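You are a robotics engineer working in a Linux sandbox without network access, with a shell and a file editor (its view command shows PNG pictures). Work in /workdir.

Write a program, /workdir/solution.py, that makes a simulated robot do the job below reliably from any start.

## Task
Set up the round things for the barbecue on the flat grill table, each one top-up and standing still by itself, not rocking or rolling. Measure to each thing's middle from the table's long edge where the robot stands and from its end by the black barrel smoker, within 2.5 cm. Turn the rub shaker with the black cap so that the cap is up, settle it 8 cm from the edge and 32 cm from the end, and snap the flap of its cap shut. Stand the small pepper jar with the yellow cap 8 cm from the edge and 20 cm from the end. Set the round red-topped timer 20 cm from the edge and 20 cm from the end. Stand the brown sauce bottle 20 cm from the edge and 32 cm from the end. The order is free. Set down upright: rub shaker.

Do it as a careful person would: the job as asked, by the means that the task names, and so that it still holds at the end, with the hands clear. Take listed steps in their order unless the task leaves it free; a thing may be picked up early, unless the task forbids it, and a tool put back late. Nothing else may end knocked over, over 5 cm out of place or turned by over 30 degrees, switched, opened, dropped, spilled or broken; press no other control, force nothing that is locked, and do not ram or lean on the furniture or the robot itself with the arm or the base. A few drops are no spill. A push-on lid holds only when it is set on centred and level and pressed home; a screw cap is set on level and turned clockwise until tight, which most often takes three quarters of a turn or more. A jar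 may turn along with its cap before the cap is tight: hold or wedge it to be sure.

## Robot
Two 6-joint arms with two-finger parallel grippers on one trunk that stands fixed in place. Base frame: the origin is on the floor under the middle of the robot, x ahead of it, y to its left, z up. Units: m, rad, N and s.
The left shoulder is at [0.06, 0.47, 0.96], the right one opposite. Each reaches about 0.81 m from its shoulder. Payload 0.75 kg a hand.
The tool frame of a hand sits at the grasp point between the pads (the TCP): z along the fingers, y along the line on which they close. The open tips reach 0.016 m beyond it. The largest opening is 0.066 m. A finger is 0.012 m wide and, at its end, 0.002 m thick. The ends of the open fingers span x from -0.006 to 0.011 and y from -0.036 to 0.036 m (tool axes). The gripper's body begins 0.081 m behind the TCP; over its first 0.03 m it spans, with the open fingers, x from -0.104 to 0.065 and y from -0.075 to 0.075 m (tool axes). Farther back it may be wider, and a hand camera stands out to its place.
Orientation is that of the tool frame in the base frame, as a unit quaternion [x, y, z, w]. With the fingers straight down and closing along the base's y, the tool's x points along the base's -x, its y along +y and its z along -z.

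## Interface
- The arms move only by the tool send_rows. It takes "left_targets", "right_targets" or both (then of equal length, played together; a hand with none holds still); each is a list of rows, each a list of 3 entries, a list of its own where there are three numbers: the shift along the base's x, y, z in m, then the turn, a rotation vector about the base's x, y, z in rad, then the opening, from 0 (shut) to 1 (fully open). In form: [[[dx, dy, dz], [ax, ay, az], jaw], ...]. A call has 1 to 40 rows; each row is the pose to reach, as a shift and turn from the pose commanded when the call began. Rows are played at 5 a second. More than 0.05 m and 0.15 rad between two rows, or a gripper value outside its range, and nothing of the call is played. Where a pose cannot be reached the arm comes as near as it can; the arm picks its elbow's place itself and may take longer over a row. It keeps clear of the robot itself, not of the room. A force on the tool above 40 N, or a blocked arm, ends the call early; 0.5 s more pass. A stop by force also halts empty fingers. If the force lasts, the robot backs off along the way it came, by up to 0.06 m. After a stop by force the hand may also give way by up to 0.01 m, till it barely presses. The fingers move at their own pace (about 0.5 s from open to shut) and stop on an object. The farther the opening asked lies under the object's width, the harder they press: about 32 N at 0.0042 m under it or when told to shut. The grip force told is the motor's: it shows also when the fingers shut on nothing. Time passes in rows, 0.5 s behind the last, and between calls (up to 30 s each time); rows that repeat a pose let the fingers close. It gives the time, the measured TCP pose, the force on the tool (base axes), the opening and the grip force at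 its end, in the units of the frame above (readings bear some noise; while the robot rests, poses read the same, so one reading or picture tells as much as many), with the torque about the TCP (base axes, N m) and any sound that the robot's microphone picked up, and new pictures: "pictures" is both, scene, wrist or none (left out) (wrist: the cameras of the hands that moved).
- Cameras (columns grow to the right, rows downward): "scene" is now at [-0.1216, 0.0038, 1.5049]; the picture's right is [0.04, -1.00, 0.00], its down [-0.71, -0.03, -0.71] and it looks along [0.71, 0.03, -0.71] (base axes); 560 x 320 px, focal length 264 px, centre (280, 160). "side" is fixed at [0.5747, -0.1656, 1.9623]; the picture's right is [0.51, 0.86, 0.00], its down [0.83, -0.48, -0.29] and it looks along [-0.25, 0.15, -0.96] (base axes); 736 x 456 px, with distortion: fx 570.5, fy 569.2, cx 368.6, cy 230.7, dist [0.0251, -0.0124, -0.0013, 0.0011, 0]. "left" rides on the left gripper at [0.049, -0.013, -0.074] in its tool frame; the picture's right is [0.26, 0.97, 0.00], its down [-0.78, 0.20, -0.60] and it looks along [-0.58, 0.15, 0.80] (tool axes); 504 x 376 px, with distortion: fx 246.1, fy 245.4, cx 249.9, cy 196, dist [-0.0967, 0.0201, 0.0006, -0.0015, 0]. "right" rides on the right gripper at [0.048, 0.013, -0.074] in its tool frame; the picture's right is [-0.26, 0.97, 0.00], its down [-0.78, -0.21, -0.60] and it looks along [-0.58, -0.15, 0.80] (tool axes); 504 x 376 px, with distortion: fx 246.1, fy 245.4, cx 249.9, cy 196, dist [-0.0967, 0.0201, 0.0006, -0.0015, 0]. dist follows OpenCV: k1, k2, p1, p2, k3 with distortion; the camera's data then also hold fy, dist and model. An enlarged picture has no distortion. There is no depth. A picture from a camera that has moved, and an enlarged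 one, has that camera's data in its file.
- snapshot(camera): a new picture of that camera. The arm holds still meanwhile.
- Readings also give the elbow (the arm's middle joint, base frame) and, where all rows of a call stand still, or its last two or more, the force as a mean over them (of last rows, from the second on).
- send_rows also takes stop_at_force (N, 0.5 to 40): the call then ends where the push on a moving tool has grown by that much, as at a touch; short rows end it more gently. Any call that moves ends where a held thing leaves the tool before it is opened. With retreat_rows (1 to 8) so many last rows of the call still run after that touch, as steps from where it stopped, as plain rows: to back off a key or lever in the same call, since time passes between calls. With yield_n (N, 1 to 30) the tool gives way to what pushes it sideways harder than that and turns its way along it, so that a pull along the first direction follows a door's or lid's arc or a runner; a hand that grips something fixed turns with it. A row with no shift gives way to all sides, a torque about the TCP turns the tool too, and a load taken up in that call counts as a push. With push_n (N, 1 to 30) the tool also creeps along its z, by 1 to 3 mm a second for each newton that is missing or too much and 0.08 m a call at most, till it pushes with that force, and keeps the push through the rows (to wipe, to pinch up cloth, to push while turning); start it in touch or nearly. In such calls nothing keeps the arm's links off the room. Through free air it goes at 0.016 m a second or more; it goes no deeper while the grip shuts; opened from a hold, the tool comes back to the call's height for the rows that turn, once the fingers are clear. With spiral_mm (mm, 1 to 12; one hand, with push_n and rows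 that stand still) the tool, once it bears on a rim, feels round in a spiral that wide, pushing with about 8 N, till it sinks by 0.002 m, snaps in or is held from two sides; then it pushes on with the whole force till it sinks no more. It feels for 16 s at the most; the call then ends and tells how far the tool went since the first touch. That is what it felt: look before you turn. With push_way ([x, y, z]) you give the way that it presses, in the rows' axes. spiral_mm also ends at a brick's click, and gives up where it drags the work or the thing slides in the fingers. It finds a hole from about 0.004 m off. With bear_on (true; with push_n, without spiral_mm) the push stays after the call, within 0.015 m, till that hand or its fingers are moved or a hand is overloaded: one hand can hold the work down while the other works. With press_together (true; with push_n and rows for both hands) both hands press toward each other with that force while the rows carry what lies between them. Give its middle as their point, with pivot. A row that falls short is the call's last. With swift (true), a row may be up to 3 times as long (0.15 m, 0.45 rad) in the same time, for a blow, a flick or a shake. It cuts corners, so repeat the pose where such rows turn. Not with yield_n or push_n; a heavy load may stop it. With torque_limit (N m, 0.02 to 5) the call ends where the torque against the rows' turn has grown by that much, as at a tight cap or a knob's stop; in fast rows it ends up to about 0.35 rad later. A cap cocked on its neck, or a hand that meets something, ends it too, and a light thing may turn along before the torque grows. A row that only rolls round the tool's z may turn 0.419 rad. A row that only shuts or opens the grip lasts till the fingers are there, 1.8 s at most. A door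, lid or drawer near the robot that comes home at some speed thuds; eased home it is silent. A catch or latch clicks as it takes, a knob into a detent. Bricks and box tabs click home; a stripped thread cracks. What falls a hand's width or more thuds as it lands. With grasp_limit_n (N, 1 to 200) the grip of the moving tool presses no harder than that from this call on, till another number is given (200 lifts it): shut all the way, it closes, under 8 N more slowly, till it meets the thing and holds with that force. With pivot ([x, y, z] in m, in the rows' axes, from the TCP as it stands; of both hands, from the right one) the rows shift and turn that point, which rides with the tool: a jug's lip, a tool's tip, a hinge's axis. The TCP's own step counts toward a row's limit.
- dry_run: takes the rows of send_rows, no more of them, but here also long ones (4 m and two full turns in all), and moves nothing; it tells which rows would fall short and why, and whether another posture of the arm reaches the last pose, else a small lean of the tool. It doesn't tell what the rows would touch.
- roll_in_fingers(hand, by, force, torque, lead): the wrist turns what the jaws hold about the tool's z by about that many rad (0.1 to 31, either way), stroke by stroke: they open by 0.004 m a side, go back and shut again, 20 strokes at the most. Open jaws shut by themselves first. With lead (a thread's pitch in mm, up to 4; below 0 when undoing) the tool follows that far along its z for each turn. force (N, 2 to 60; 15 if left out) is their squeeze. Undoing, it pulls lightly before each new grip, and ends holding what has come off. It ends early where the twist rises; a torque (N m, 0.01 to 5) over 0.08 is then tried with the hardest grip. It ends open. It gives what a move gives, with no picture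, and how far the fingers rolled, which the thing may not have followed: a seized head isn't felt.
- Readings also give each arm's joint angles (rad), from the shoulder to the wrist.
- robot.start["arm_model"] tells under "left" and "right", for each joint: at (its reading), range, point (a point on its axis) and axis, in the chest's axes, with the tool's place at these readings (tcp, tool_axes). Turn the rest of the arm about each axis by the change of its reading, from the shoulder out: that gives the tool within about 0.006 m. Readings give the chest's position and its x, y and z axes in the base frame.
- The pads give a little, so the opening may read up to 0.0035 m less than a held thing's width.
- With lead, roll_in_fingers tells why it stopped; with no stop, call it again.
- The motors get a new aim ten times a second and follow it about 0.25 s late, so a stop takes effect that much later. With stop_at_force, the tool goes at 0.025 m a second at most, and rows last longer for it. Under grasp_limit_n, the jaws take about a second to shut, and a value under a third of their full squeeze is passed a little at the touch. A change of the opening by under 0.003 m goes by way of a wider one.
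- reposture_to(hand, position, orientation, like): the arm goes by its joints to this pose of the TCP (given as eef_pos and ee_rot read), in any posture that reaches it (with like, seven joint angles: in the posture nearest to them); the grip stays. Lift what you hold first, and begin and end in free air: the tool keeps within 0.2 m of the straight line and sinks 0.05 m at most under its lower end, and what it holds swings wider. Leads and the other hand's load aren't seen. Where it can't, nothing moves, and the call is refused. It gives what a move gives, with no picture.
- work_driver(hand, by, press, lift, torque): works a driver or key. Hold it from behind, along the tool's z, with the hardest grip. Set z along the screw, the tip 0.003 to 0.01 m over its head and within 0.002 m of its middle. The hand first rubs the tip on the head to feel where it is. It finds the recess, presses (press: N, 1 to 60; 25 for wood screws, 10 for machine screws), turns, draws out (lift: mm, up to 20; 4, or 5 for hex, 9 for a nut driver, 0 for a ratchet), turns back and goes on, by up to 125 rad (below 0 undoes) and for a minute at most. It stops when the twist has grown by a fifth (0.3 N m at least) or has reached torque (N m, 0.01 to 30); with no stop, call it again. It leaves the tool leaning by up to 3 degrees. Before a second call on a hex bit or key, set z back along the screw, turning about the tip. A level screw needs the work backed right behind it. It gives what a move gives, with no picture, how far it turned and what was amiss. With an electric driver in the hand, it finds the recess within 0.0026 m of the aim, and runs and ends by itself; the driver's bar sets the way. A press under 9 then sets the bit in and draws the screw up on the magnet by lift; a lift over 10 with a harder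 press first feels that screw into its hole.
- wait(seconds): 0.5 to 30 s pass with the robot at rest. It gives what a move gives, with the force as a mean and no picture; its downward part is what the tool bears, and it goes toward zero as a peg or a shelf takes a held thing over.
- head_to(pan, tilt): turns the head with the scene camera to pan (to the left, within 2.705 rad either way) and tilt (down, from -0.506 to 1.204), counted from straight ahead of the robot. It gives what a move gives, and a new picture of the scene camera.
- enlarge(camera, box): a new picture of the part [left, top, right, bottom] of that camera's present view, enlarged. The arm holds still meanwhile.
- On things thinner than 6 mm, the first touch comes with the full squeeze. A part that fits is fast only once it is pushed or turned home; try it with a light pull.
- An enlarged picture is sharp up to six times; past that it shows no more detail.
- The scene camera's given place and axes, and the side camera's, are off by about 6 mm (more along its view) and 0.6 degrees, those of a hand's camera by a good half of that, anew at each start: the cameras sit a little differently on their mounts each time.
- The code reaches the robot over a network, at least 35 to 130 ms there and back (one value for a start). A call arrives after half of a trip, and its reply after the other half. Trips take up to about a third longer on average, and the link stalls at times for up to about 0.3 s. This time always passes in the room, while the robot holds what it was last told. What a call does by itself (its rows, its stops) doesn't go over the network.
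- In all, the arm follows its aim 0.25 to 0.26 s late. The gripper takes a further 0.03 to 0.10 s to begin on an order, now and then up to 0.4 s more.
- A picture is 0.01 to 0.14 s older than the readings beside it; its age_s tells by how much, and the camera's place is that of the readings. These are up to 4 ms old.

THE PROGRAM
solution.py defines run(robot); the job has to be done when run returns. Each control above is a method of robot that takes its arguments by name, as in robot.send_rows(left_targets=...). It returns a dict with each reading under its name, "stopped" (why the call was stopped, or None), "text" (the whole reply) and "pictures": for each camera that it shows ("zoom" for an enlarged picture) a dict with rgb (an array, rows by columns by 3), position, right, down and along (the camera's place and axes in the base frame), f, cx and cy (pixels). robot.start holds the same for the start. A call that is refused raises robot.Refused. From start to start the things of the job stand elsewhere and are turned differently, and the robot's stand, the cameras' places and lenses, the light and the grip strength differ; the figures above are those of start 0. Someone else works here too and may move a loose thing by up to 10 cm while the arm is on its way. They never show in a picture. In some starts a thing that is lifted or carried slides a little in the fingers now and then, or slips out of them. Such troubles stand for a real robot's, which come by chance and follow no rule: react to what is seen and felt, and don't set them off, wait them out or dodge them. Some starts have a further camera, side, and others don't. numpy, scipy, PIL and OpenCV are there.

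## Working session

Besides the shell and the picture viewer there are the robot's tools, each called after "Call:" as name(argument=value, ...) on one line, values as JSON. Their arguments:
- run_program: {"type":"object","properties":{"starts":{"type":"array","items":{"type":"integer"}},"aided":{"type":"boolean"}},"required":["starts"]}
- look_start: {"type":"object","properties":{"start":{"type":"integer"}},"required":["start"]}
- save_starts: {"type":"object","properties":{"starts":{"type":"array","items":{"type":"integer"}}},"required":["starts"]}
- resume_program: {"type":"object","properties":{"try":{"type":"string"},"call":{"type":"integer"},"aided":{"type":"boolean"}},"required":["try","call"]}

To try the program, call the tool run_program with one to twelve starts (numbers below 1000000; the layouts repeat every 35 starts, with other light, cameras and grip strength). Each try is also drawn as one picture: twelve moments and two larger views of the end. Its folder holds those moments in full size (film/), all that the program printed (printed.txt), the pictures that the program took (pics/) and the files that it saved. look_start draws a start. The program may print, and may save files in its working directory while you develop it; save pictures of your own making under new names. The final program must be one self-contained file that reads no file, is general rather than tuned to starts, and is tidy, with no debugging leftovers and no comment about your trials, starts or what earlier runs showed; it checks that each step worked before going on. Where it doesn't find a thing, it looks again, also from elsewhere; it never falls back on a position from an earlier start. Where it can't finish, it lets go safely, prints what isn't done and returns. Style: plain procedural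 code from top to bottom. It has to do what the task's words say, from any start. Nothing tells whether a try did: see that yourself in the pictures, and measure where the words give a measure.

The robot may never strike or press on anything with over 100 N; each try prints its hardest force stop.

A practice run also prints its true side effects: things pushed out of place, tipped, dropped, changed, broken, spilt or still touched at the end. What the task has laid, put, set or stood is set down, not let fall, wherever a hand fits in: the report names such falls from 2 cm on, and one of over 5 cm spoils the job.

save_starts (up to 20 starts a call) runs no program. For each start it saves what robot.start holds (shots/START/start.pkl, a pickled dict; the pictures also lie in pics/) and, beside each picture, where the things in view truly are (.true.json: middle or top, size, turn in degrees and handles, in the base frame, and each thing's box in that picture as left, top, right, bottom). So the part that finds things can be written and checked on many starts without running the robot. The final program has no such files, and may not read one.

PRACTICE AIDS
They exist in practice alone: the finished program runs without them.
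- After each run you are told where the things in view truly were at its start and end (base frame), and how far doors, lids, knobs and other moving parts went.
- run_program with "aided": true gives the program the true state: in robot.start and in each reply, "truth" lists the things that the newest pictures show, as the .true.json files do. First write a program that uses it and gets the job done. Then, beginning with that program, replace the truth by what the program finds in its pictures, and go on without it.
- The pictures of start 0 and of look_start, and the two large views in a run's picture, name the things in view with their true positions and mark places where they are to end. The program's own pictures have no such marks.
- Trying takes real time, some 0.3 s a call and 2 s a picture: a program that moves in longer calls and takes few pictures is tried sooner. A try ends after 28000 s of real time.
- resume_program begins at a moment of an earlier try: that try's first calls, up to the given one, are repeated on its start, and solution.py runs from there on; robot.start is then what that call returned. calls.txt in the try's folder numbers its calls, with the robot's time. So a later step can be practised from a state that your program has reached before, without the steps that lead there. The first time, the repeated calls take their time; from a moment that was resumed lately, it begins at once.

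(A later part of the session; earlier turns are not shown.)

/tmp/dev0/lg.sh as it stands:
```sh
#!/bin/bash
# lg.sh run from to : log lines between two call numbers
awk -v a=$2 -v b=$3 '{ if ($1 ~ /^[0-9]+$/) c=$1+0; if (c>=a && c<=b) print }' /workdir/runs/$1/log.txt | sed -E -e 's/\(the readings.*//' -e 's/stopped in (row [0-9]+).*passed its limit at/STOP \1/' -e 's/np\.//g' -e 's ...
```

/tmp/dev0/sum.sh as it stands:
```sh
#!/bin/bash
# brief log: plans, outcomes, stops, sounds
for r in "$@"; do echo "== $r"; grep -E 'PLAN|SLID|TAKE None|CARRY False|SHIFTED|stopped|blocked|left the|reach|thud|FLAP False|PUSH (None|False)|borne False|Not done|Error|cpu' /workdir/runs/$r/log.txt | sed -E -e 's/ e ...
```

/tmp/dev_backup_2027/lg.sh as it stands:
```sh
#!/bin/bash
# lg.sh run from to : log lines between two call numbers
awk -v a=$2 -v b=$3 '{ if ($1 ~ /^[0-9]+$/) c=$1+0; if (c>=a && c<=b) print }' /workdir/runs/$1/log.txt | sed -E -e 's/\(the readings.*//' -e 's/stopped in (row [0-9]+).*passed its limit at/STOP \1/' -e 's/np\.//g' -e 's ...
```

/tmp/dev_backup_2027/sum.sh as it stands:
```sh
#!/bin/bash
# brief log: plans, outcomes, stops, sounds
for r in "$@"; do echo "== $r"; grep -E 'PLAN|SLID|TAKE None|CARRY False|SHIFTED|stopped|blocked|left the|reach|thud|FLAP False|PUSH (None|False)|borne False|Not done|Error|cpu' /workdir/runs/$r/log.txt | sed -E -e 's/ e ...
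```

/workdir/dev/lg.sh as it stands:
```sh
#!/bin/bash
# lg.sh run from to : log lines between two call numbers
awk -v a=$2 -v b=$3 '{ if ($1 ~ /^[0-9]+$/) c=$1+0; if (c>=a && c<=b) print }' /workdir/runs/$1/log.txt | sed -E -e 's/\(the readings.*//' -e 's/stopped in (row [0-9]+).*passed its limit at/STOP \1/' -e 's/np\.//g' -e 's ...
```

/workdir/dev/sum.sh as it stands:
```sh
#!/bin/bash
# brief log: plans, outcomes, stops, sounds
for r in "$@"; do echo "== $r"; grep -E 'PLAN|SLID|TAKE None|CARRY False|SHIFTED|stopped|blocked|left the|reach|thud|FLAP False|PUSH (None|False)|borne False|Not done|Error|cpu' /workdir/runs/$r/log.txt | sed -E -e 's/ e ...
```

Call:
run_program(starts=[140,141,142,145,147,149,150,151])

```text
start 140: the program ran to its end; ended at 507 s after 265 calls; force stops 0; side effects: none; picture: runs/031_start140/film.png
truly, at the start (base frame, m): barbecue rub shaker middle [0.416, 0.294, 0.834], turned -89.0 degrees; grill table front top [0.38, 0.585, 0.8], turned -90.0 degrees; shaker flap middle [0.334, 0.293, 0.84], turned to 62.0 degrees (shut 0.0, open 130.0); spice jar middle [0.632, 0.103, 0.85], turned -109.0 degrees; kitchen timer middle [0.541, 0.063, 0.817], turned -160.0 degrees; barbecue sauce bottle middle [0.722, 0.189, 0.893], turned -123.0 degrees; black sifter cap middle [0.357, 0.296, 0.834], turned -89.0 degrees; dinner plate middle [0.41, 0.26, 0.812], turned -90.0 degrees; dial middle [0.541, 0.063, 0.848], turned to 0.0 degrees (shut 0.0, open 355.0)
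truly, at the end (base frame, m): barbecue rub shaker middle [0.331, 0.039, 0.865], turned 78.0 degrees; grill table front top [0.38, 0.585, 0.8], turned -90.0 degrees; shaker flap middle [0.337, 0.049, 0.936], turned to -0.0 degrees (shut 0.0, open 130.0); spice jar middle [0.33, -0.073, 0.85], turned -118.0 degrees; kitchen timer middle [0.445, -0.078, 0.817], turned -139.0 degrees; barbecue sauce bottle middle [0.457, 0.048, 0.893], turned -122.0 degrees; dinner plate middle [0.41, 0.26, 0.812], turned -90.0 degrees
truly, parts that move: shaker flap turns from 0 (shut) to 130 (open) degrees: 62 at the start, -0 to 62 on the way, -0 at the end; dial turns from 0 (shut) to 355 (open) degrees: 0 at the start, 0 to 0 on the way, 0 at the end; sauce flip lid turns from 0 (shut) to 150 (open) degrees: -0 at the start, -0 to -0 on the way, -0 at the end
All four things stand on their places, flap shut.

start 141: the program ran to its end; ended at 474 s after 249 calls; force stops 0; side effects: none; picture: runs/031_start141/film.png
truly, at the start (base frame, m): barbecue rub shaker middle [0.416, 0.194, 0.834], turned -89.0 degrees; grill table front top [0.38, 0.485, 0.8], turned -90.0 degrees; shaker flap middle [0.334, 0.193, 0.84], turned to 62.0 degrees (shut 0.0, open 130.0); spice jar middle [0.64, -0.08, 0.85], turned -90.0 degrees; kitchen timer middle [0.559, -0.043, 0.817], turned -37.0 degrees; barbecue sauce bottle middle [0.655, 0.099, 0.893], turned -120.0 degrees; black sifter cap middle [0.357, 0.196, 0.834], turned -89.0 degrees
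truly, at the end (base frame, m): barbecue rub shaker middle [0.333, -0.06, 0.865], turned 38.0 degrees; grill table front top [0.38, 0.485, 0.8], turned -90.0 degrees; shaker flap middle [0.345, -0.056, 0.936], turned to -0.0 degrees (shut 0.0, open 130.0); spice jar middle [0.33, -0.182, 0.85], turned -150.0 degrees; kitchen timer middle [0.447, -0.182, 0.817], turned -48.0 degrees; barbecue sauce bottle middle [0.448, -0.071, 0.893], turned -163.0 degrees; lid middle [0.33, -0.182, 0.894], turned -150.0 degrees; dial middle [0.447, -0.182, 0.848], turned to 0.6 degrees (shut 0.0, open 355.0)
truly, parts that move: shaker flap turns from 0 (shut) to 130 (open) degrees: 62 at the start, -0 to 62 on the way, -0 at the end; dial turns from 0 (shut) to 355 (open) degrees: 0 at the start, 0 to 0.6 on the way, 0.6 at the end; sauce flip lid turns from 0 (shut) to 150 (open) degrees: -0 at the start, -0 to -0 on the way, -0 at the end
All four things stand on their places, flap shut.

start 142: the program ran to its end; ended at 362 s after 198 calls; force stops 0; side effects: none; picture: runs/031_start142/film.png
truly, at the start (base frame, m): barbecue rub shaker middle [0.366, 0.144, 0.834], turned -89.0 degrees; grill table front top [0.33, 0.435, 0.8], turned -90.0 degrees; shaker flap middle [0.284, 0.143, 0.84], turned to 62.0 degrees (shut 0.0, open 130.0); spice jar middle [0.583, -0.108, 0.85], turned 6.0 degrees; kitchen timer middle [0.495, -0.093, 0.817], turned -131.0 degrees; barbecue sauce bottle middle [0.587, 0.068, 0.893], turned -151.0 degrees; tongs middle [0.518, -0.286, 0.815], turned -90.0 degrees
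truly, at the end (base frame, m): barbecue rub shaker middle [0.277, -0.104, 0.865], turned 48.0 degrees; grill table front top [0.33, 0.435, 0.8], turned -90.0 degrees; shaker flap middle [0.288, -0.098, 0.936], turned to -0.0 degrees (shut 0.0, open 130.0); spice jar middle [0.29, -0.231, 0.85], turned 5.0 degrees; kitchen timer middle [0.398, -0.23, 0.817], turned -127.0 degrees; barbecue sauce bottle middle [0.398, -0.113, 0.893], turned 179.0 degrees; lid middle [0.29, -0.231, 0.894], turned 5.0 degrees; dial middle [0.398, -0.23, 0.848], turned to -0.0 degrees (shut 0.0, open 355.0); sauce flip lid middle [0.398, -0.113, 0.991], turned to -0.0 degrees (shut 0.0, open 150.0); black sifter cap middle [0.277, -0.104, 0.925], turned 48.0 degrees; tongs middle [0.518, -0.286, 0.815], turned -90.0 degrees
truly, parts that move: shaker flap turns from 0 (shut) to 130 (open) degrees: 62 at the start, -0 to 62 on the way, -0 at the end; dial turns from 0 (shut) to 355 (open) degrees: 0 at the start, 0 to 0 on the way, -0 at the end; sauce flip lid turns from 0 (shut) to 150 (open) degrees: -0 at the start, -0 to -0 on the way, -0 at the end
All four things stand on their places, flap shut.

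start 145: the program ran to its end; ended at 346 s after 187 calls; force stops 0; side effects: none; picture: runs/031_start145/film.png
truly, at the start (base frame, m): barbecue rub shaker middle [0.366, 0.144, 0.834], turned -89.0 degrees; grill table front top [0.33, 0.435, 0.8], turned -90.0 degrees; shaker flap middle [0.284, 0.143, 0.84], turned to 62.0 degrees (shut 0.0, open 130.0); spice jar middle [0.483, -0.078, 0.85], turned 139.0 degrees; kitchen timer middle [0.57, -0.049, 0.817], turned -13.0 degrees; barbecue sauce bottle middle [0.618, 0.054, 0.893], turned 103.0 degrees; lid middle [0.483, -0.078, 0.894], turned 139.0 degrees; sauce flip lid middle [0.619, 0.054, 0.991], turned to -0.0 degrees (shut 0.0, open 150.0); tongs middle [0.518, -0.286, 0.815], turned -90.0 degrees
truly, at the end (base frame, m): barbecue rub shaker middle [0.274, -0.102, 0.865], turned 48.0 degrees; grill table front top [0.33, 0.435, 0.8], turned -90.0 degrees; shaker flap middle [0.284, -0.096, 0.936], turned to -0.0 degrees (shut 0.0, open 130.0); spice jar middle [0.28, -0.222, 0.85], turned 140.0 degrees; kitchen timer middle [0.397, -0.218, 0.817], turned 28.0 degrees; barbecue sauce bottle middle [0.395, -0.102, 0.893], turned 62.0 degrees; lid middle [0.28, -0.222, 0.894], turned 140.0 degrees; dial middle [0.397, -0.218, 0.848], turned to 0.0 degrees (shut 0.0, open 355.0); sauce flip lid middle [0.396, -0.102, 0.991], turned to -0.0 degrees (shut 0.0, open 150.0); black sifter cap middle [0.274, -0.102, 0.925], turned 48.0 degrees
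truly, parts that move: shaker flap turns from 0 (shut) to 130 (open) degrees: 62 at the start, 0 to 62 on the way, -0 at the end; sauce flip lid turns from 0 (shut) to 150 (open) degrees: -0 at the start, -0 to -0 on the way, -0 at the end; dial turns from 0 (shut) to 355 (open) degrees: 0 at the start, 0 to 0 on the way, 0 at the end
All four things stand on their places, flap shut.

start 147: the program ran to its end; ended at 314 s after 179 calls; force stops 0; side effects: none; picture: runs/031_start147/film.png
truly, at the start (base frame, m): barbecue rub shaker middle [0.366, 0.144, 0.834], turned -89.0 degrees; grill table front top [0.33, 0.435, 0.8], turned -90.0 degrees; shaker flap middle [0.284, 0.143, 0.84], turned to 62.0 degrees (shut 0.0, open 130.0); spice jar middle [0.58, -0.126, 0.85], turned -83.0 degrees; kitchen timer middle [0.464, -0.078, 0.817], turned -110.0 degrees; barbecue sauce bottle middle [0.58, 0.047, 0.893], turned 174.0 degrees; dial middle [0.464, -0.078, 0.848], turned to 0.0 degrees (shut 0.0, open 355.0); sauce flip lid middle [0.58, 0.047, 0.991], turned to -0.0 degrees (shut 0.0, open 150.0); lid middle [0.58, -0.126, 0.894], turned -83.0 degrees
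truly, at the end (base frame, m): barbecue rub shaker middle [0.28, -0.102, 0.865], turned 47.0 degrees; grill table front top [0.33, 0.435, 0.8], turned -90.0 degrees; shaker flap middle [0.291, -0.096, 0.936], turned to -0.0 degrees (shut 0.0, open 130.0); spice jar middle [0.281, -0.229, 0.85], turned -84.0 degrees; kitchen timer middle [0.401, -0.228, 0.817], turned -109.0 degrees; barbecue sauce bottle middle [0.401, -0.104, 0.893], turned 143.0 degrees; lid middle [0.281, -0.229, 0.894], turned -84.0 degrees; dial middle [0.401, -0.228, 0.848], turned to 0.0 degrees (shut 0.0, open 355.0); sauce flip lid middle [0.401, -0.104, 0.991], turned to -0.0 degrees (shut 0.0, open 150.0); black sifter cap middle [0.28, -0.102, 0.925], turned 47.0 degrees; tongs middle [0.518, -0.286, 0.815], turned -90.0 degrees
truly, parts that move: shaker flap turns from 0 (shut) to 130 (open) degrees: 62 at the start, -0 to 62 on the way, -0 at the end; dial turns from 0 (shut) to 355 (open) degrees: 0 at the start, 0 to 0 on the way, 0 at the end; sauce flip lid turns from 0 (shut) to 150 (open) degrees: -0 at the start, -0 to -0 on the way, -0 at the end
All four things stand on their places, flap shut.

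start 149: the program ran to its end; ended at 528 s after 313 calls; force stops 0; side effects: none; picture: runs/031_start149/film.png
truly, at the start (base frame, m): barbecue rub shaker middle [0.366, 0.144, 0.834], turned -89.0 degrees; grill table front top [0.33, 0.435, 0.8], turned -90.0 degrees; shaker flap middle [0.284, 0.143, 0.84], turned to 62.0 degrees (shut 0.0, open 130.0); spice jar middle [0.59, -0.13, 0.85], turned -90.0 degrees; kitchen timer middle [0.571, -0.046, 0.817], turned -72.0 degrees; barbecue sauce bottle middle [0.668, 0.075, 0.893], turned -90.0 degrees; tongs middle [0.518, -0.286, 0.815], turned -90.0 degrees
truly, at the end (base frame, m): barbecue rub shaker middle [0.278, -0.11, 0.865], turned 65.0 degrees; grill table front top [0.33, 0.435, 0.8], turned -90.0 degrees; shaker flap middle [0.287, -0.101, 0.936], turned to -0.0 degrees (shut 0.0, open 130.0); spice jar middle [0.281, -0.23, 0.85], turned -110.0 degrees; kitchen timer middle [0.393, -0.232, 0.817], turned -91.0 degrees; barbecue sauce bottle middle [0.39, -0.112, 0.893], turned -90.0 degrees; lid middle [0.281, -0.23, 0.894], turned -110.0 degrees; dial middle [0.393, -0.232, 0.848], turned to 0.0 degrees (shut 0.0, open 355.0); sauce flip lid middle [0.389, -0.112, 0.991], turned to -0.0 degrees (shut 0.0, open 150.0); black sifter cap middle [0.278, -0.11, 0.925], turned 65.0 degrees; tongs middle [0.518, -0.286, 0.815], turned -90.0 degrees
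truly, parts that move: shaker flap turns from 0 (shut) to 130 (open) degrees: 62 at the start, -0 to 62 on the way, -0 at the end; dial turns from 0 (shut) to 355 (open) degrees: 0 at the start, 0 to 0 on the way, 0 at the end; sauce flip lid turns from 0 (shut) to 150 (open) degrees: -0 at the start, -0 to -0 on the way, -0 at the end
All four things stand on their places, flap shut.

start 150: the program ran to its end; ended at 345 s after 192 calls; force stops 0; side effects: none; picture: runs/031_start150/film.png
truly, at the start (base frame, m): barbecue rub shaker middle [0.366, 0.144, 0.834], turned -89.0 degrees; grill table front top [0.33, 0.435, 0.8], turned -90.0 degrees; shaker flap middle [0.284, 0.143, 0.84], turned to 62.0 degrees (shut 0.0, open 130.0); spice jar middle [0.582, -0.121, 0.85], turned 93.0 degrees; kitchen timer middle [0.461, -0.083, 0.817], turned 145.0 degrees; barbecue sauce bottle middle [0.551, 0.068, 0.893], turned -168.0 degrees; dial middle [0.461, -0.083, 0.848], turned to 0.0 degrees (shut 0.0, open 355.0); sauce flip lid middle [0.551, 0.069, 0.991], turned to -0.0 degrees (shut 0.0, open 150.0); lid middle [0.582, -0.121, 0.894], turned 93.0 degrees
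truly, at the end (base frame, m): barbecue rub shaker middle [0.288, -0.099, 0.865], turned 47.0 degrees; grill table front top [0.33, 0.435, 0.8], turned -90.0 degrees; shaker flap middle [0.298, -0.093, 0.936], turned to -0.0 degrees (shut 0.0, open 130.0); spice jar middle [0.284, -0.225, 0.85], turned 76.0 degrees; kitchen timer middle [0.4, -0.225, 0.817], turned 146.0 degrees; barbecue sauce bottle middle [0.402, -0.107, 0.893], turned -179.0 degrees; lid middle [0.284, -0.225, 0.894], turned 76.0 degrees; dial middle [0.4, -0.225, 0.848], turned to 0.0 degrees (shut 0.0, open 355.0); sauce flip lid middle [0.402, -0.106, 0.991], turned to -0.0 degrees (shut 0.0, open 150.0); black sifter cap middle [0.288, -0.099, 0.925], turned 47.0 degrees; tongs middle [0.518, -0.286, 0.815], turned -90.0 degrees
truly, parts that move: shaker flap turns from 0 (shut) to 130 (open) degrees: 62 at the start, 0 to 62 on the way, -0 at the end; dial turns from 0 (shut) to 355 (open) degrees: 0 at the start, 0 to 0 on the way, 0 at the end; sauce flip lid turns from 0 (shut) to 150 (open) degrees: -0 at the start, -0 to -0 on the way, -0 at the end
All four things stand on their places, flap shut.

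start 151: the program ran to its end; ended at 531 s after 315 calls; force stops 0; side effects: none; picture: runs/031_start151/film.png
truly, at the start (base frame, m): barbecue rub shaker middle [0.366, 0.344, 0.834], turned -89.0 degrees; grill table front top [0.33, 0.635, 0.8], turned -90.0 degrees; shaker flap middle [0.284, 0.343, 0.84], turned to 62.0 degrees (shut 0.0, open 130.0); spice jar middle [0.542, 0.097, 0.85], turned 14.0 degrees; kitchen timer middle [0.561, 0.185, 0.817], turned 147.0 degrees; barbecue sauce bottle middle [0.732, 0.274, 0.893], turned 13.0 degrees; black sifter cap middle [0.307, 0.346, 0.834], turned -89.0 degrees; dinner plate middle [0.36, 0.31, 0.812], turned -90.0 degrees; smoker lid middle [0.599, -0.511, 0.872], turned to -0.0 degrees (shut 0.0, open 102.0); lid middle [0.542, 0.097, 0.894], turned 14.0 degrees
truly, at the end (base frame, m): barbecue rub shaker middle [0.28, 0.082, 0.865], turned 27.0 degrees; grill table front top [0.33, 0.635, 0.8], turned -90.0 degrees; shaker flap middle [0.292, 0.084, 0.936], turned to -0.0 degrees (shut 0.0, open 130.0); spice jar middle [0.281, -0.035, 0.85], turned 11.0 degrees; kitchen timer middle [0.397, -0.032, 0.817], turned 160.0 degrees; barbecue sauce bottle middle [0.396, 0.087, 0.893], turned -50.0 degrees; dinner plate middle [0.36, 0.31, 0.812], turned -90.0 degrees; smoker lid middle [0.599, -0.511, 0.872], turned to -0.0 degrees (shut 0.0, open 102.0); sauce flip lid middle [0.395, 0.087, 0.991], turned to -0.0 degrees (shut 0.0, open 150.0)
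truly, parts that move: shaker flap turns from 0 (shut) to 130 (open) degrees: 62 at the start, 0 to 62 on the way, -0 at the end; smoker lid turns from 0 (shut) to 102 (open) degrees: -0 at the start, -0 to -0 on the way, -0 at the end; dial turns from 0 (shut) to 355 (open) degrees: 0 at the start, 0 to 1.6 on the way, 1 at the end; sauce flip lid turns from 0 (shut) to 150 (open) degrees: -0 at the start, -0 to -0 on the way, -0 at the end
All four things stand on their places, flap shut.
```

```bash
cd /workdir/dev; W=110 ./sum.sh 031_start140 031_start141 031_start142 031_start145 031_start147 031_start149 031_start150 031_start151
```

```text
== 031_start140
PLAN timer/l c0.9 sl0.68 az-20>-30 [ 0.4472 -0.0908 0.8 ]
TAKE None
PLAN timer/r c9.9 sl0.68 az50>0 [ 0.4542 -0.1195 0.8 ]
TAKE None
PLAN jar/l c3.4 sl0.70 az-50>-50 [0.6088 0.1768 0.8 ]
PLAN timer/l c10.3 sl0.68 az-50>-30 [ 0.4488 -0.093 0.8 ]
PLAN jar/l c0.4 sl0.85 az-20>-30 [ 0.3285 -0.0901 0.8 ]
PLAN bottle/l c0.9 sl0.20 az-10>-10 [0.4507 0.0297 0.8 ]
PLAN shaker/l c3.6 sl0.40 az-1>-90 [0.3304 0.0315 0.8 ]
PLAN shaker/l c0.6 sl0.70 az-10>-10 [0.3298 0.0324 0.8 ]
cpu 96
== 031_start141
PLAN timer/r c4.4 sl0.95 az30>10 [ 0.4534 -0.1875 0.8 ]
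24 mv r [ 0.4292 -0.0509 0.889 ] F [-9.8, -14.0, 0.8] w 0.0 stopped in row 13 (right hand): the held thing lef
CARRY False
PLAN timer/r c0.7 sl0.80 az-0>-10 [ 0.4504 -0.182 0.8 ]
PLAN jar/r c2.0 sl0.70 az20>-40 [ 0.3307 -0.1818 0.8 ]
PLAN shaker/l c3.4 sl0.40 az-1>-120 [ 0.3298 -0.0611 0.8 ]
SLID
PLAN bottle/l c1.0 sl0.20 az-60>-100 [ 0.4502 -0.0594 0.8 ]
PLAN shaker/r c0.5 sl0.70 az-20>-30 [ 0.3304 -0.0618 0.8 ]
cpu 62
== 031_start142
PLAN timer/r c1.0 sl0.80 az-30>-30 [ 0.3933 -0.2369 0.8 ]
PLAN jar/r c0.6 sl0.85 az-0>0 [ 0.2766 -0.2237 0.8 ]
PLAN shaker/l c3.2 sl0.40 az-1>-120 [ 0.2766 -0.1005 0.8 ]
PLAN bottle/l c0.5 sl0.65 az-50>-80 [ 0.3974 -0.1014 0.8 ]
cpu 37
== 031_start145
PLAN jar/r c0.4 sl0.85 az-10>-10 [ 0.2819 -0.2232 0.8 ]
PLAN timer/r c4.7 sl0.95 az40>170 [ 0.3978 -0.2175 0.8 ]
SLID
PLAN shaker/l c3.0 sl0.40 az-1>-120 [ 0.278 -0.0945 0.8 ]
PLAN bottle/l c0.7 sl0.65 az-40>-80 [ 0.3965 -0.0994 0.8 ]
cpu 39
== 031_start147
PLAN timer/r c0.5 sl0.95 az-20>-20 [ 0.3908 -0.2272 0.8 ]
PLAN jar/r c0.6 sl0.85 az-10>-10 [ 0.2754 -0.2223 0.8 ]
PLAN shaker/l c3.0 sl0.40 az-1>-120 [ 0.2765 -0.1012 0.8 ]
PLAN bottle/l c0.5 sl0.65 az-50>-80 [ 0.3991 -0.101 0.8 ]
cpu 32
== 031_start149
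PLAN timer/r c5.0 sl0.68 az0>-20 [ 0.4075 -0.2335 0.8 ]
PLAN jar/r c0.6 sl0.85 az30>10 [ 0.2769 -0.232 0.8 ]
PLAN bottle/l c1.2 sl0.20 az-20>-20 [ 0.3918 -0.1105 0.8 ]
PLAN bottle/l c0.3 sl0.65 az-70>-70 [ 0.3892 -0.1088 0.8 ]
PLAN timer/r c0.4 sl1.25 az30>30 [ 0.391 -0.2281 0.8 ]
PLAN jar/r c0.6 sl1.15 az170>170 [ 0.272 -0.2281 0.8 ]
PLAN shaker/l c2.9 sl0.40 az-26>-80 [ 0.2739 -0.1094 0.8 ]
PLAN shaker/r c0.5 sl0.70 az-20>-20 [ 0.2747 -0.1096 0.8 ]
cpu 64
== 031_start150
PLAN timer/r c0.5 sl0.95 az-20>-20 [ 0.4003 -0.2219 0.8 ]
TAKE None
PLAN jar/r c0.7 sl0.85 az0>-20 [ 0.2782 -0.2192 0.8 ]
PLAN timer/r c0.4 sl0.95 az120>120 [ 0.3984 -0.2203 0.8 ]
PLAN shaker/l c3.3 sl0.40 az-1>-120 [ 0.2784 -0.1021 0.8 ]
PLAN bottle/l c0.8 sl0.50 az-80>-90 [ 0.3994 -0.1017 0.8 ]
cpu 34
== 031_start151
PLAN timer/l c0.7 sl1.10 az-50>-30 [ 0.4032 -0.0349 0.8 ]
PLAN timer/l c0.3 sl0.95 az-30>-30 [ 0.3967 -0.0299 0.8 ]
PLAN jar/l c0.5 sl1.00 az-30>-30 [ 0.2802 -0.0275 0.8 ]
PLAN jar/l c0.4 sl0.85 az0>0 [ 0.2803 -0.0273 0.8 ]
PLAN shaker/l c3.0 sl0.40 az-1>-140 [0.2796 0.0942 0.8 ]
PLAN bottle/l c0.8 sl0.50 az-30>-90 [0.3998 0.095 0.8 ]
PLAN bottle/l c0.4 sl0.65 az-120>-120 [0.3996 0.0944 0.8 ]
PLAN shaker/l c0.6 sl0.70 az-0>0 [0.2804 0.0921 0.8 ]
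cpu 74
```

View /workdir/runs/031_start151/film.png

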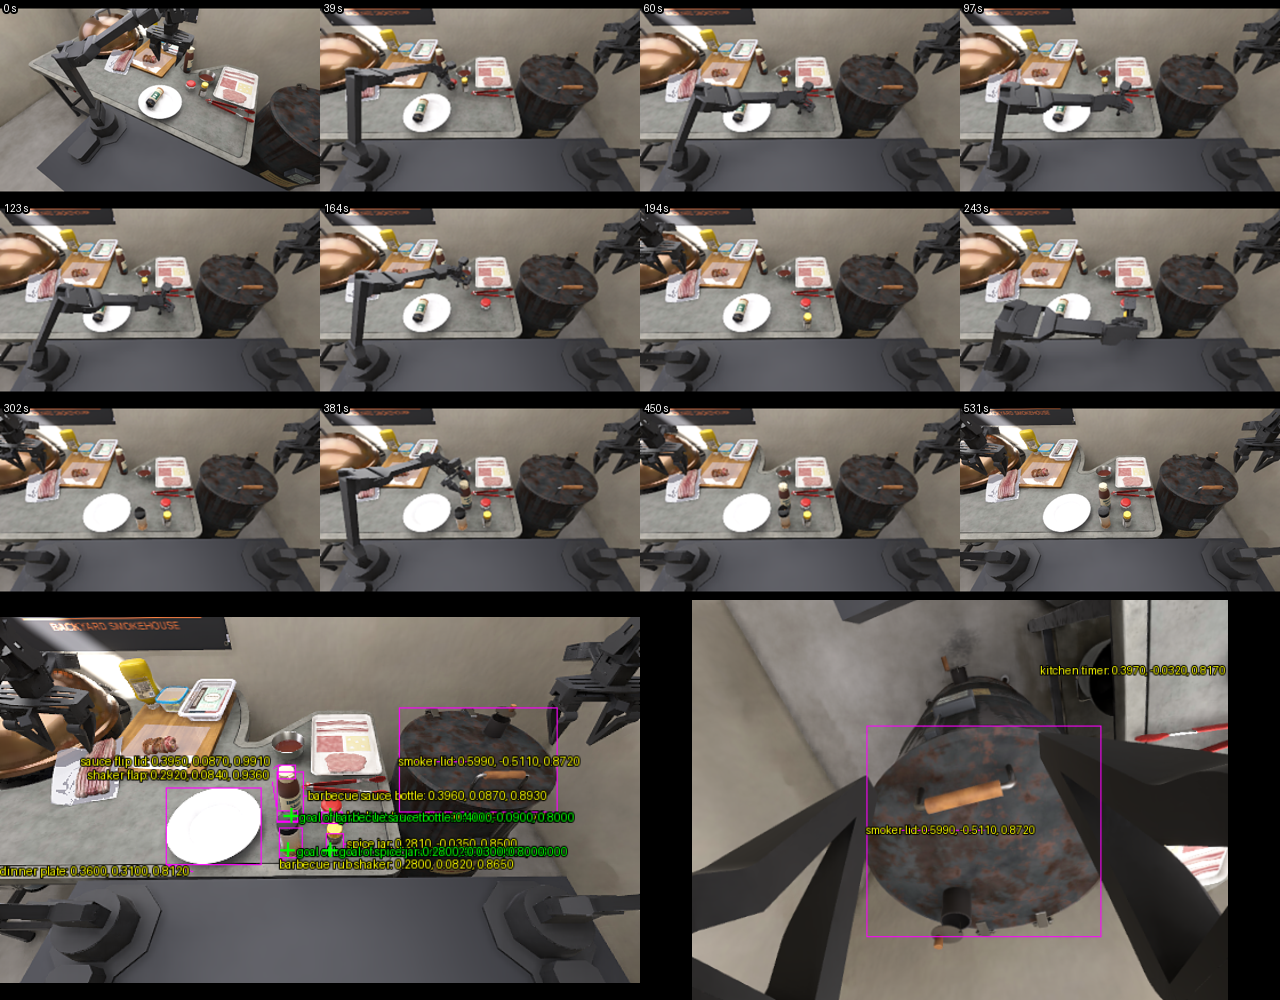

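```bash
cd /workdir/dev; ./lg.sh 031_start141 14 30; echo; ./lg.sh 031_start140 1 40 | grep -v '^ *[0-9]* mv'
```

```text
14 mv r [0.5415 -0.0489 0.8561] err [1.1 1.3 1.2] lat 0.5 0.5deg F [-16.1, -15.7, 1.6] w 0.066 
15 mv r [0.5425 -0.0494 0.8553] err [2.1 0.8 0.4] lat -0.4 0.5deg F [14.4, 15.6, -1.4] w 0.066 
16 mv r [0.556 -0.0417 0.8266] err [-2.5 -2. 1. ] lat -0.5 0.5deg F [-17.9, -16.7, 2.1] w 0.066 
17 jaw 0.0 0.0608 [0.5563 -0.0416 0.8267] 33.0 
TAKE (([13.1, -0. , 23.8]), ([-4.5, 8.4, -0.4]), ([0.3, -0.4, -0.6]))
20 mv r [0.5541 -0.0433 0.8361] err [-2.2 -1.7 -15.6] lat -0.3 1.4deg F [-1.6, -3.8, -11.1] w 0.0608 
21 mv r [0.5587 -0.0433 0.8517] err [2.4 -1.7 -0. ] lat -2.7 0.3deg F [9.7, 9.1, -9.3] w 0.0608 
22 held timer turn 0.0 slide 0.0 aside 0.0
23 mv r [0.5584 -0.0387 0.8696] err [-0.3 4.6 0.9] lat 4.1 0.4deg F [-1.7, -1.7, -11.8] w 0.0608 
24 mv r [0.4292 -0.0509 0.889 ] err [-16.6 128.8 20.4] lat 129.5 10.3deg F [-9.8, -14.0, 0.8] w 0.0 stopped in row 13 (right hand): the held thing lef
CARRY False
25 mv r [0.3942 -0.0634 0.9338] err [2.8 0.7 -6.4] lat -0.2 0.9deg F [10.3, 15.6, -4.1] w 0.0 
26 mv r [0.3033 -0.468 1.1686] err [3. 2. 10.6] lat 2.0 1.1deg F [1.5, 2.0, 6.2] w 0.0 
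27 jaw 1.0 0.066 [0.3033 -0.4681 1.1686] 0.1 
RECON [-4.5 8.4 -0.4] [0.2518 -0.3834 0.8 ]
28 find bottle 0.60 jar 0.62 timer 0.66 shaker 0.19 shaker~ 0.66
28 SURVEY {'bottle': ([204.0, 162.5], True_), 'jar': ([310.6, 103.6], True_), 'timer': ([55.8, 146.6], True_), 'shaker': ([153.4, 258.6], False_)}
PLAN timer/r c0.7 sl0.80 az-0>-10 [0.4504 -0.182 0.8 ]
29 mv r [0.4037 -0.0369 0.918 ] err [-4.9 -1.5 -8.4] lat -1.5 1.7deg F [1.4, 3.6, 5.5] w 0.066 

TABLE {'corner': ([0.2444, -0.288 , 0.8 ]), 'inward': ([0.9999, -0.014 , 0. ]), 'lengthwise': ([0.014 , 0.9999, -0. ]), 'last': {}, 'failed': [], 'pus
4 find bottle 0.56 jar 0.62 timer 0.65 shaker 0.28 shaker~ 0.65
4 SURVEY {'bottle': ([269.3, 142.2], True_), 'jar': ([300.3, 176.0], True_), 'timer': ([91.3, 139.4], True_), 'shaker': ([156.6, 250.3], False_)}
PLAN timer/l c0.9 sl0.68 az-20>-30 [0.4472 -0.0908 0.8 ]
7 near timer 0.65 vs expected [2.6 3.7 6.1] axis [-0.034 -0.045 0.998]
 merged [0.5388 0.0494 0.8303] [2.2 -1.7 -0. ]
10 near timer 0.38 vs expected [15.6 -10.3 7.5] axis [0.053 -0.067 0.996]
 merged [0.5501 0.0356 0.841 ] [3.5 1.7 4. ]
14 near timer 0.46 vs expected [13.3 -20.8 -4.9] axis [0.11 -0.117 0.987]
 merged [0.5491 0.0055 0.8415] [4.5 3.2 19.6]
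TAKE None
RECON [10.6 -43.1 15.6] [0.2515 -0.3167 0.8 ]
17 find bottle 0.54 jar 0.59 timer 0.69 shaker 0.28 shaker~ 0.65
17 SURVEY {'bottle': ([269.4, 142.2], True_), 'jar': ([300.0, 175.9], True_), 'timer': ([169.6, 101.6], True_), 'shaker': ([156.4, 250.3], False_)}
PLAN timer/r c9.9 sl0.68 az50>0 [0.4542 -0.1195 0.8 ]
20 near timer 0.58 vs expected [-9.9 54.4 -9.9] axis [-0.009 0.057 0.998]
 merged [0.6133 0.0408 0.8223] [-2.8 -0.5 0. ]
TAKE None
RECON [-10.6 58.7 -3.7] [0.2472 -0.2932 0.8 ]
23 find bottle 0.54 jar 0.59 timer 0.69 shaker 0.29 shaker~ 0.65
23 SURVEY {'bottle': ([269.5, 142.1], True_), 'jar': ([300.0, 175.8], True_), 'timer': ([169.8, 101.5], True_), 'shaker': ([156.6, 250.2], False_)}
PLAN jar/l c3.4 sl0.70 az-50>-50 [0.6088 0.1768 0.8 ]
26 near jar 0.62 vs expected [-5. 11.6 -8.9] axis [-0.023 -0.047 0.999]
 merged [0.6232 0.0894 0.8526] [2.3 -1.1 0. ]
29 near jar 0.62 vs expected [0.7 1.2 1.9] axis [-0.023 -0.06 0.998]
 merged [0.6247 0.0906 0.8543] [2.8 -1.1 -1. ]
32 near jar 0.61 vs expected [0.8 1.4 0.5] axis [-0.033 -0.058 0.998]
 merged [0.6259 0.0922 0.8545] [2.9 -1.3 -2.4]
36 jaw 0.0 0.0423 [0.6236 0.0921 0.8539] 32.5 
TAKE (([44.1, 0. , 39.5]), ([-4.1, 10.8, -5.5]), ([0. , 1.4, 3.8]))
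```

Call:
run_program(starts=[152,154,157,158,160,161,162,163,164])

```text
start 152: the program ran to its end; ended at 345 s after 183 calls; force stops 3, the hardest at 40 N; side effects: none; picture: runs/032_start152/film.png
truly, at the start (base frame, m): barbecue rub shaker middle [0.416, 0.294, 0.834], turned -89.0 degrees; grill table front top [0.38, 0.585, 0.8], turned -90.0 degrees; shaker flap middle [0.334, 0.293, 0.84], turned to 62.0 degrees (shut 0.0, open 130.0); spice jar middle [0.628, 0.123, 0.85], turned -157.0 degrees; kitchen timer middle [0.515, 0.054, 0.817], turned 179.0 degrees; barbecue sauce bottle middle [0.734, 0.22, 0.893], turned -27.0 degrees; black sifter cap middle [0.357, 0.296, 0.834], turned -89.0 degrees; dinner plate middle [0.41, 0.26, 0.812], turned -90.0 degrees
truly, at the end (base frame, m): barbecue rub shaker middle [0.332, 0.041, 0.865], turned 79.0 degrees; grill table front top [0.38, 0.585, 0.8], turned -90.0 degrees; shaker flap middle [0.338, 0.052, 0.936], turned to -0.0 degrees (shut 0.0, open 130.0); spice jar middle [0.329, -0.079, 0.85], turned -157.0 degrees; kitchen timer middle [0.448, -0.081, 0.817], turned 169.0 degrees; barbecue sauce bottle middle [0.456, 0.042, 0.893], turned -27.0 degrees; dinner plate middle [0.41, 0.26, 0.812], turned -90.0 degrees
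truly, parts that move: shaker flap turns from 0 (shut) to 130 (open) degrees: 62 at the start, -0 to 62 on the way, -0 at the end; dial turns from 0 (shut) to 355 (open) degrees: 0 at the start, 0 to 0 on the way, 0 at the end; sauce flip lid turns from 0 (shut) to 150 (open) degrees: -0 at the start, -0 to -0 on the way, -0 at the end
All four things stand on their places, flap shut.

start 154: the program ran to its end; ended at 436 s after 246 calls; force stops 0; side effects: none; picture: runs/032_start154/film.png
truly, at the start (base frame, m): barbecue rub shaker middle [0.416, 0.344, 0.834], turned -89.0 degrees; grill table front top [0.38, 0.635, 0.8], turned -90.0 degrees; shaker flap middle [0.334, 0.343, 0.84], turned to 62.0 degrees (shut 0.0, open 130.0); spice jar middle [0.64, 0.093, 0.85], turned 76.0 degrees; kitchen timer middle [0.507, 0.104, 0.817], turned -172.0 degrees; barbecue sauce bottle middle [0.634, 0.279, 0.893], turned -150.0 degrees; black sifter cap middle [0.357, 0.346, 0.834], turned -89.0 degrees; dinner plate middle [0.41, 0.31, 0.812], turned -90.0 degrees; sauce flip lid middle [0.634, 0.279, 0.991], turned to -0.0 degrees (shut 0.0, open 150.0)
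truly, at the end (base frame, m): barbecue rub shaker middle [0.334, 0.089, 0.865], turned 89.0 degrees; grill table front top [0.38, 0.635, 0.8], turned -90.0 degrees; shaker flap middle [0.338, 0.1, 0.936], turned to -0.0 degrees (shut 0.0, open 130.0); spice jar middle [0.329, -0.031, 0.85], turned 75.0 degrees; kitchen timer middle [0.445, -0.034, 0.817], turned -179.0 degrees; barbecue sauce bottle middle [0.447, 0.089, 0.893], turned -170.0 degrees; dinner plate middle [0.41, 0.31, 0.812], turned -90.0 degrees; sauce flip lid middle [0.447, 0.089, 0.991], turned to -0.0 degrees (shut 0.0, open 150.0); black sifter cap middle [0.334, 0.089, 0.925], turned 89.0 degrees
truly, parts that move: shaker flap turns from 0 (shut) to 130 (open) degrees: 62 at the start, -0 to 62 on the way, -0 at the end; sauce flip lid turns from 0 (shut) to 150 (open) degrees: -0 at the start, -0 to -0 on the way, -0 at the end; dial turns from 0 (shut) to 355 (open) degrees: 0 at the start, 0 to 0 on the way, 0 at the end
All four things stand on their places, flap shut.

start 157: the program ran to its end; ended at 479 s after 272 calls; force stops 2, the hardest at 40 N; side effects: none; picture: runs/032_start157/film.png
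truly, at the start (base frame, m): barbecue rub shaker middle [0.366, 0.144, 0.834], turned -89.0 degrees; grill table front top [0.33, 0.435, 0.8], turned -90.0 degrees; shaker flap middle [0.284, 0.143, 0.84], turned to 62.0 degrees (shut 0.0, open 130.0); spice jar middle [0.477, -0.086, 0.85], turned 122.0 degrees; kitchen timer middle [0.546, 0.012, 0.817], turned -163.0 degrees; barbecue sauce bottle middle [0.707, 0.07, 0.893], turned -88.0 degrees
truly, at the end (base frame, m): barbecue rub shaker middle [0.282, -0.104, 0.865], turned 49.0 degrees; grill table front top [0.33, 0.435, 0.8], turned -90.0 degrees; shaker flap middle [0.292, -0.098, 0.936], turned to -0.0 degrees (shut 0.0, open 130.0); spice jar middle [0.288, -0.223, 0.85], turned 119.0 degrees; kitchen timer middle [0.401, -0.223, 0.817], turned -155.0 degrees; barbecue sauce bottle middle [0.406, -0.112, 0.893], turned -75.0 degrees; lid middle [0.288, -0.223, 0.894], turned 119.0 degrees; sauce flip lid middle [0.405, -0.112, 0.991], turned to -0.0 degrees (shut 0.0, open 150.0); dial middle [0.401, -0.223, 0.848], turned to 0.0 degrees (shut 0.0, open 355.0); black sifter cap middle [0.282, -0.104, 0.925], turned 49.0 degrees
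truly, parts that move: shaker flap turns from 0 (shut) to 130 (open) degrees: 62 at the start, -0 to 62 on the way, -0 at the end; dial turns from 0 (shut) to 355 (open) degrees: 0 at the start, 0 to 0 on the way, 0 at the end; sauce flip lid turns from 0 (shut) to 150 (open) degrees: -0 at the start, -0 to -0 on the way, -0 at the end
All four things stand on their places, flap shut.

start 158: the program ran to its end; ended at 462 s after 248 calls; force stops 0; side effects: none; picture: runs/032_start158/film.png
truly, at the start (base frame, m): barbecue rub shaker middle [0.416, 0.194, 0.834], turned -89.0 degrees; grill table front top [0.38, 0.485, 0.8], turned -90.0 degrees; shaker flap middle [0.334, 0.193, 0.84], turned to 62.0 degrees (shut 0.0, open 130.0); spice jar middle [0.638, -0.058, 0.85], turned -108.0 degrees; kitchen timer middle [0.553, -0.039, 0.817], turned 21.0 degrees; barbecue sauce bottle middle [0.683, 0.101, 0.893], turned -174.0 degrees
truly, at the end (base frame, m): barbecue rub shaker middle [0.331, -0.056, 0.865], turned 84.0 degrees; grill table front top [0.38, 0.485, 0.8], turned -90.0 degrees; shaker flap middle [0.336, -0.045, 0.936], turned to -0.0 degrees (shut 0.0, open 130.0); spice jar middle [0.332, -0.18, 0.85], turned 171.0 degrees; kitchen timer middle [0.446, -0.18, 0.817], turned 8.0 degrees; barbecue sauce bottle middle [0.441, -0.061, 0.893], turned 179.0 degrees; lid middle [0.332, -0.18, 0.894], turned 171.0 degrees; dial middle [0.446, -0.18, 0.848], turned to 0.0 degrees (shut 0.0, open 355.0)
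truly, parts that move: shaker flap turns from 0 (shut) to 130 (open) degrees: 62 at the start, -0 to 62 on the way, -0 at the end; dial turns from 0 (shut) to 355 (open) degrees: 0 at the start, 0 to 0 on the way, 0 at the end; sauce flip lid turns from 0 (shut) to 150 (open) degrees: -0 at the start, -0 to -0 on the way, -0 at the end
All four things stand on their places, flap shut.

start 160: the program ran to its end; ended at 505 s after 300 calls; force stops 2, the hardest at 40 N; side effects: none; picture: runs/032_start160/film.png
truly, at the start (base frame, m): barbecue rub shaker middle [0.366, 0.044, 0.834], turned -89.0 degrees; grill table front top [0.33, 0.335, 0.8], turned -90.0 degrees; shaker flap middle [0.284, 0.043, 0.84], turned to 62.0 degrees (shut 0.0, open 130.0); spice jar middle [0.59, -0.23, 0.85], turned -90.0 degrees; kitchen timer middle [0.548, -0.138, 0.817], turned -70.0 degrees; barbecue sauce bottle middle [0.65, -0.066, 0.893], turned -102.0 degrees; lid middle [0.59, -0.23, 0.894], turned -90.0 degrees
truly, at the end (base frame, m): barbecue rub shaker middle [0.277, -0.201, 0.865], turned 89.0 degrees; grill table front top [0.33, 0.335, 0.8], turned -90.0 degrees; shaker flap middle [0.281, -0.19, 0.936], turned to -0.0 degrees (shut 0.0, open 130.0); spice jar middle [0.284, -0.326, 0.85], turned -91.0 degrees; kitchen timer middle [0.41, -0.324, 0.817], turned -71.0 degrees; barbecue sauce bottle middle [0.407, -0.203, 0.893], turned -120.0 degrees; lid middle [0.284, -0.326, 0.894], turned -91.0 degrees; sauce flip lid middle [0.406, -0.202, 0.991], turned to -0.0 degrees (shut 0.0, open 150.0); black sifter cap middle [0.277, -0.201, 0.925], turned 89.0 degrees; dial middle [0.41, -0.324, 0.848], turned to 0.0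 degrees (shut 0.0, open 355.0); tongs middle [0.518, -0.386, 0.815], turned -90.0 degrees
truly, parts that move: shaker flap turns from 0 (shut) to 130 (open) degrees: 62 at the start, -0 to 62 on the way, -0 at the end; dial turns from 0 (shut) to 355 (open) degrees: 0 at the start, 0 to 0 on the way, 0 at the end; sauce flip lid turns from 0 (shut) to 150 (open) degrees: -0 at the start, -0 to -0 on the way, -0 at the end
All four things stand on their places, flap shut.

start 161: the program ran to its end; ended at 572 s after 289 calls; force stops 3, the hardest at 40 N; side effects: none; picture: runs/032_start161/film.png
truly, at the start (base frame, m): barbecue rub shaker middle [0.366, 0.144, 0.834], turned -89.0 degrees; grill table front top [0.33, 0.435, 0.8], turned -90.0 degrees; shaker flap middle [0.284, 0.143, 0.84], turned to 62.0 degrees (shut 0.0, open 130.0); spice jar middle [0.469, -0.079, 0.85], turned -17.0 degrees; kitchen timer middle [0.575, -0.036, 0.817], turned 157.0 degrees; barbecue sauce bottle middle [0.653, 0.056, 0.893], turned 14.0 degrees; lid middle [0.469, -0.079, 0.894], turned -17.0 degrees
truly, at the end (base frame, m): barbecue rub shaker middle [0.28, -0.112, 0.865], turned 42.0 degrees; grill table front top [0.33, 0.435, 0.8], turned -90.0 degrees; shaker flap middle [0.291, -0.107, 0.936], turned to -0.0 degrees (shut 0.0, open 130.0); spice jar middle [0.279, -0.241, 0.85], turned -19.0 degrees; kitchen timer middle [0.401, -0.233, 0.817], turned -70.0 degrees; barbecue sauce bottle middle [0.393, -0.115, 0.893], turned -26.0 degrees; lid middle [0.279, -0.241, 0.894], turned -19.0 degrees; sauce flip lid middle [0.393, -0.115, 0.991], turned to -0.0 degrees (shut 0.0, open 150.0); dial middle [0.401, -0.233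, 0.848], turned to 0.5 degrees (shut 0.0, open 355.0); black sifter cap middle [0.28, -0.112, 0.925], turned 42.0 degrees; tongs middle [0.518, -0.286, 0.815], turned -90.0 degrees
truly, parts that move: shaker flap turns from 0 (shut) to 130 (open) degrees: 62 at the start, 0 to 62 on the way, -0 at the end; dial turns from 0 (shut) to 355 (open) degrees: 0 at the start, 0 to 0.5 on the way, 0.5 at the end; sauce flip lid turns from 0 (shut) to 150 (open) degrees: -0 at the start, -0 to -0 on the way, -0 at the end
All four things stand on their places, flap shut.

start 162: the program ran to its end; ended at 441 s after 252 calls; force stops 3, the hardest at 40 N; side effects: none; picture: runs/032_start162/film.png
truly, at the start (base frame, m): barbecue rub shaker middle [0.416, 0.294, 0.834], turned -89.0 degrees; grill table front top [0.38, 0.585, 0.8], turned -90.0 degrees; shaker flap middle [0.334, 0.293, 0.84], turned to 62.0 degrees (shut 0.0, open 130.0); spice jar middle [0.516, 0.057, 0.85], turned 60.0 degrees; kitchen timer middle [0.613, 0.189, 0.817], turned -103.0 degrees; barbecue sauce bottle middle [0.756, 0.194, 0.893], turned -148.0 degrees; black sifter cap middle [0.357, 0.296, 0.834], turned -89.0 degrees; dinner plate middle [0.41, 0.26, 0.812], turned -90.0 degrees; lid middle [0.516, 0.057, 0.894], turned 60.0 degrees
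truly, at the end (base frame, m): barbecue rub shaker middle [0.332, 0.04, 0.865], turned 76.0 degrees; grill table front top [0.38, 0.585, 0.8], turned -90.0 degrees; shaker flap middle [0.338, 0.05, 0.936], turned to -0.0 degrees (shut 0.0, open 130.0); spice jar middle [0.327, -0.082, 0.85], turned 40.0 degrees; kitchen timer middle [0.441, -0.082, 0.817], turned -121.0 degrees; barbecue sauce bottle middle [0.454, 0.034, 0.893], turned -156.0 degrees; dinner plate middle [0.41, 0.26, 0.812], turned -90.0 degrees
truly, parts that move: shaker flap turns from 0 (shut) to 130 (open) degrees: 62 at the start, 0 to 62 on the way, -0 at the end; dial turns from 0 (shut) to 355 (open) degrees: 0 at the start, 0 to 0 on the way, 0 at the end; sauce flip lid turns from 0 (shut) to 150 (open) degrees: -0 at the start, -0 to -0 on the way, -0 at the end
All four things stand on their places, flap shut.

start 163: the program ran to its end; ended at 477 s after 262 calls; force stops 2, the hardest at 40 N; side effects: none; picture: runs/032_start163/film.png
truly, at the start (base frame, m): barbecue rub shaker middle [0.366, 0.144, 0.834], turned -89.0 degrees; grill table front top [0.33, 0.435, 0.8], turned -90.0 degrees; shaker flap middle [0.284, 0.143, 0.84], turned to 62.0 degrees (shut 0.0, open 130.0); spice jar middle [0.472, -0.107, 0.85], turned 79.0 degrees; kitchen timer middle [0.556, -0.035, 0.817], turned -49.0 degrees; barbecue sauce bottle middle [0.645, 0.074, 0.893], turned 24.0 degrees
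truly, at the end (base frame, m): barbecue rub shaker middle [0.291, -0.11, 0.865], turned 48.0 degrees; grill table front top [0.33, 0.435, 0.8], turned -90.0 degrees; shaker flap middle [0.302, -0.104, 0.936], turned to -0.0 degrees (shut 0.0, open 130.0); spice jar middle [0.278, -0.228, 0.85], turned 118.0 degrees; kitchen timer middle [0.4, -0.228, 0.817], turned 74.0 degrees; barbecue sauce bottle middle [0.403, -0.115, 0.893], turned -15.0 degrees; lid middle [0.278, -0.228, 0.894], turned 118.0 degrees; sauce flip lid middle [0.403, -0.116, 0.991], turned to -0.0 degrees (shut 0.0, open 150.0); dial middle [0.4, -0.228, 0.848], turned to -0.0 degrees (shut 0.0, open 355.0); black sifter cap middle [0.291, -0.11, 0.925], turned 48.0 degrees
truly, parts that move: shaker flap turns from 0 (shut) to 130 (open) degrees: 62 at the start, -0 to 62 on the way, -0 at the end; dial turns from 0 (shut) to 355 (open) degrees: 0 at the start, 0 to 0 on the way, -0 at the end; sauce flip lid turns from 0 (shut) to 150 (open) degrees: -0 at the start, -0 to -0 on the way, -0 at the end
All four things stand on their places, flap shut.

start 164: the program ran to its end; ended at 478 s after 235 calls; force stops 0; side effects: none; picture: runs/032_start164/film.png
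truly, at the start (base frame, m): barbecue rub shaker middle [0.366, 0.144, 0.834], turned -89.0 degrees; grill table front top [0.33, 0.435, 0.8], turned -90.0 degrees; shaker flap middle [0.284, 0.143, 0.84], turned to 62.0 degrees (shut 0.0, open 130.0); spice jar middle [0.546, -0.085, 0.85], turned 88.0 degrees; kitchen timer middle [0.477, -0.091, 0.817], turned 179.0 degrees; barbecue sauce bottle middle [0.573, 0.008, 0.893], turned -133.0 degrees; tongs middle [0.518, -0.286, 0.815], turned -90.0 degrees
truly, at the end (base frame, m): barbecue rub shaker middle [0.271, -0.106, 0.865], turned 49.0 degrees; grill table front top [0.33, 0.435, 0.8], turned -90.0 degrees; shaker flap middle [0.282, -0.1, 0.936], turned to -0.0 degrees (shut 0.0, open 130.0); spice jar middle [0.281, -0.23, 0.85], turned 68.0 degrees; kitchen timer middle [0.394, -0.23, 0.817], turned -175.0 degrees; barbecue sauce bottle middle [0.392, -0.113, 0.893], turned -154.0 degrees; lid middle [0.281, -0.23, 0.894], turned 68.0 degrees; sauce flip lid middle [0.392, -0.112, 0.991], turned to -0.0 degrees (shut 0.0, open 150.0); dial middle [0.394, -0.23, 0.848], turned to 0.0 degrees (shut 0.0, open 355.0); black sifter cap middle [0.271, -0.106, 0.925], turned 49.0 degrees; tongs middle [0.518, -0.286, 0.815], turned -90.0 degrees
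truly, parts that move: shaker flap turns from 0 (shut) to 130 (open) degrees: 62 at the start, -0 to 62 on the way, -0 at the end; dial turns from 0 (shut) to 355 (open) degrees: 0 at the start, 0 to 0 on the way, 0 at the end; sauce flip lid turns from 0 (shut) to 150 (open) degrees: -0 at the start, -0 to -0 on the way, -0 at the end
All four things stand on their places, flap shut.
```

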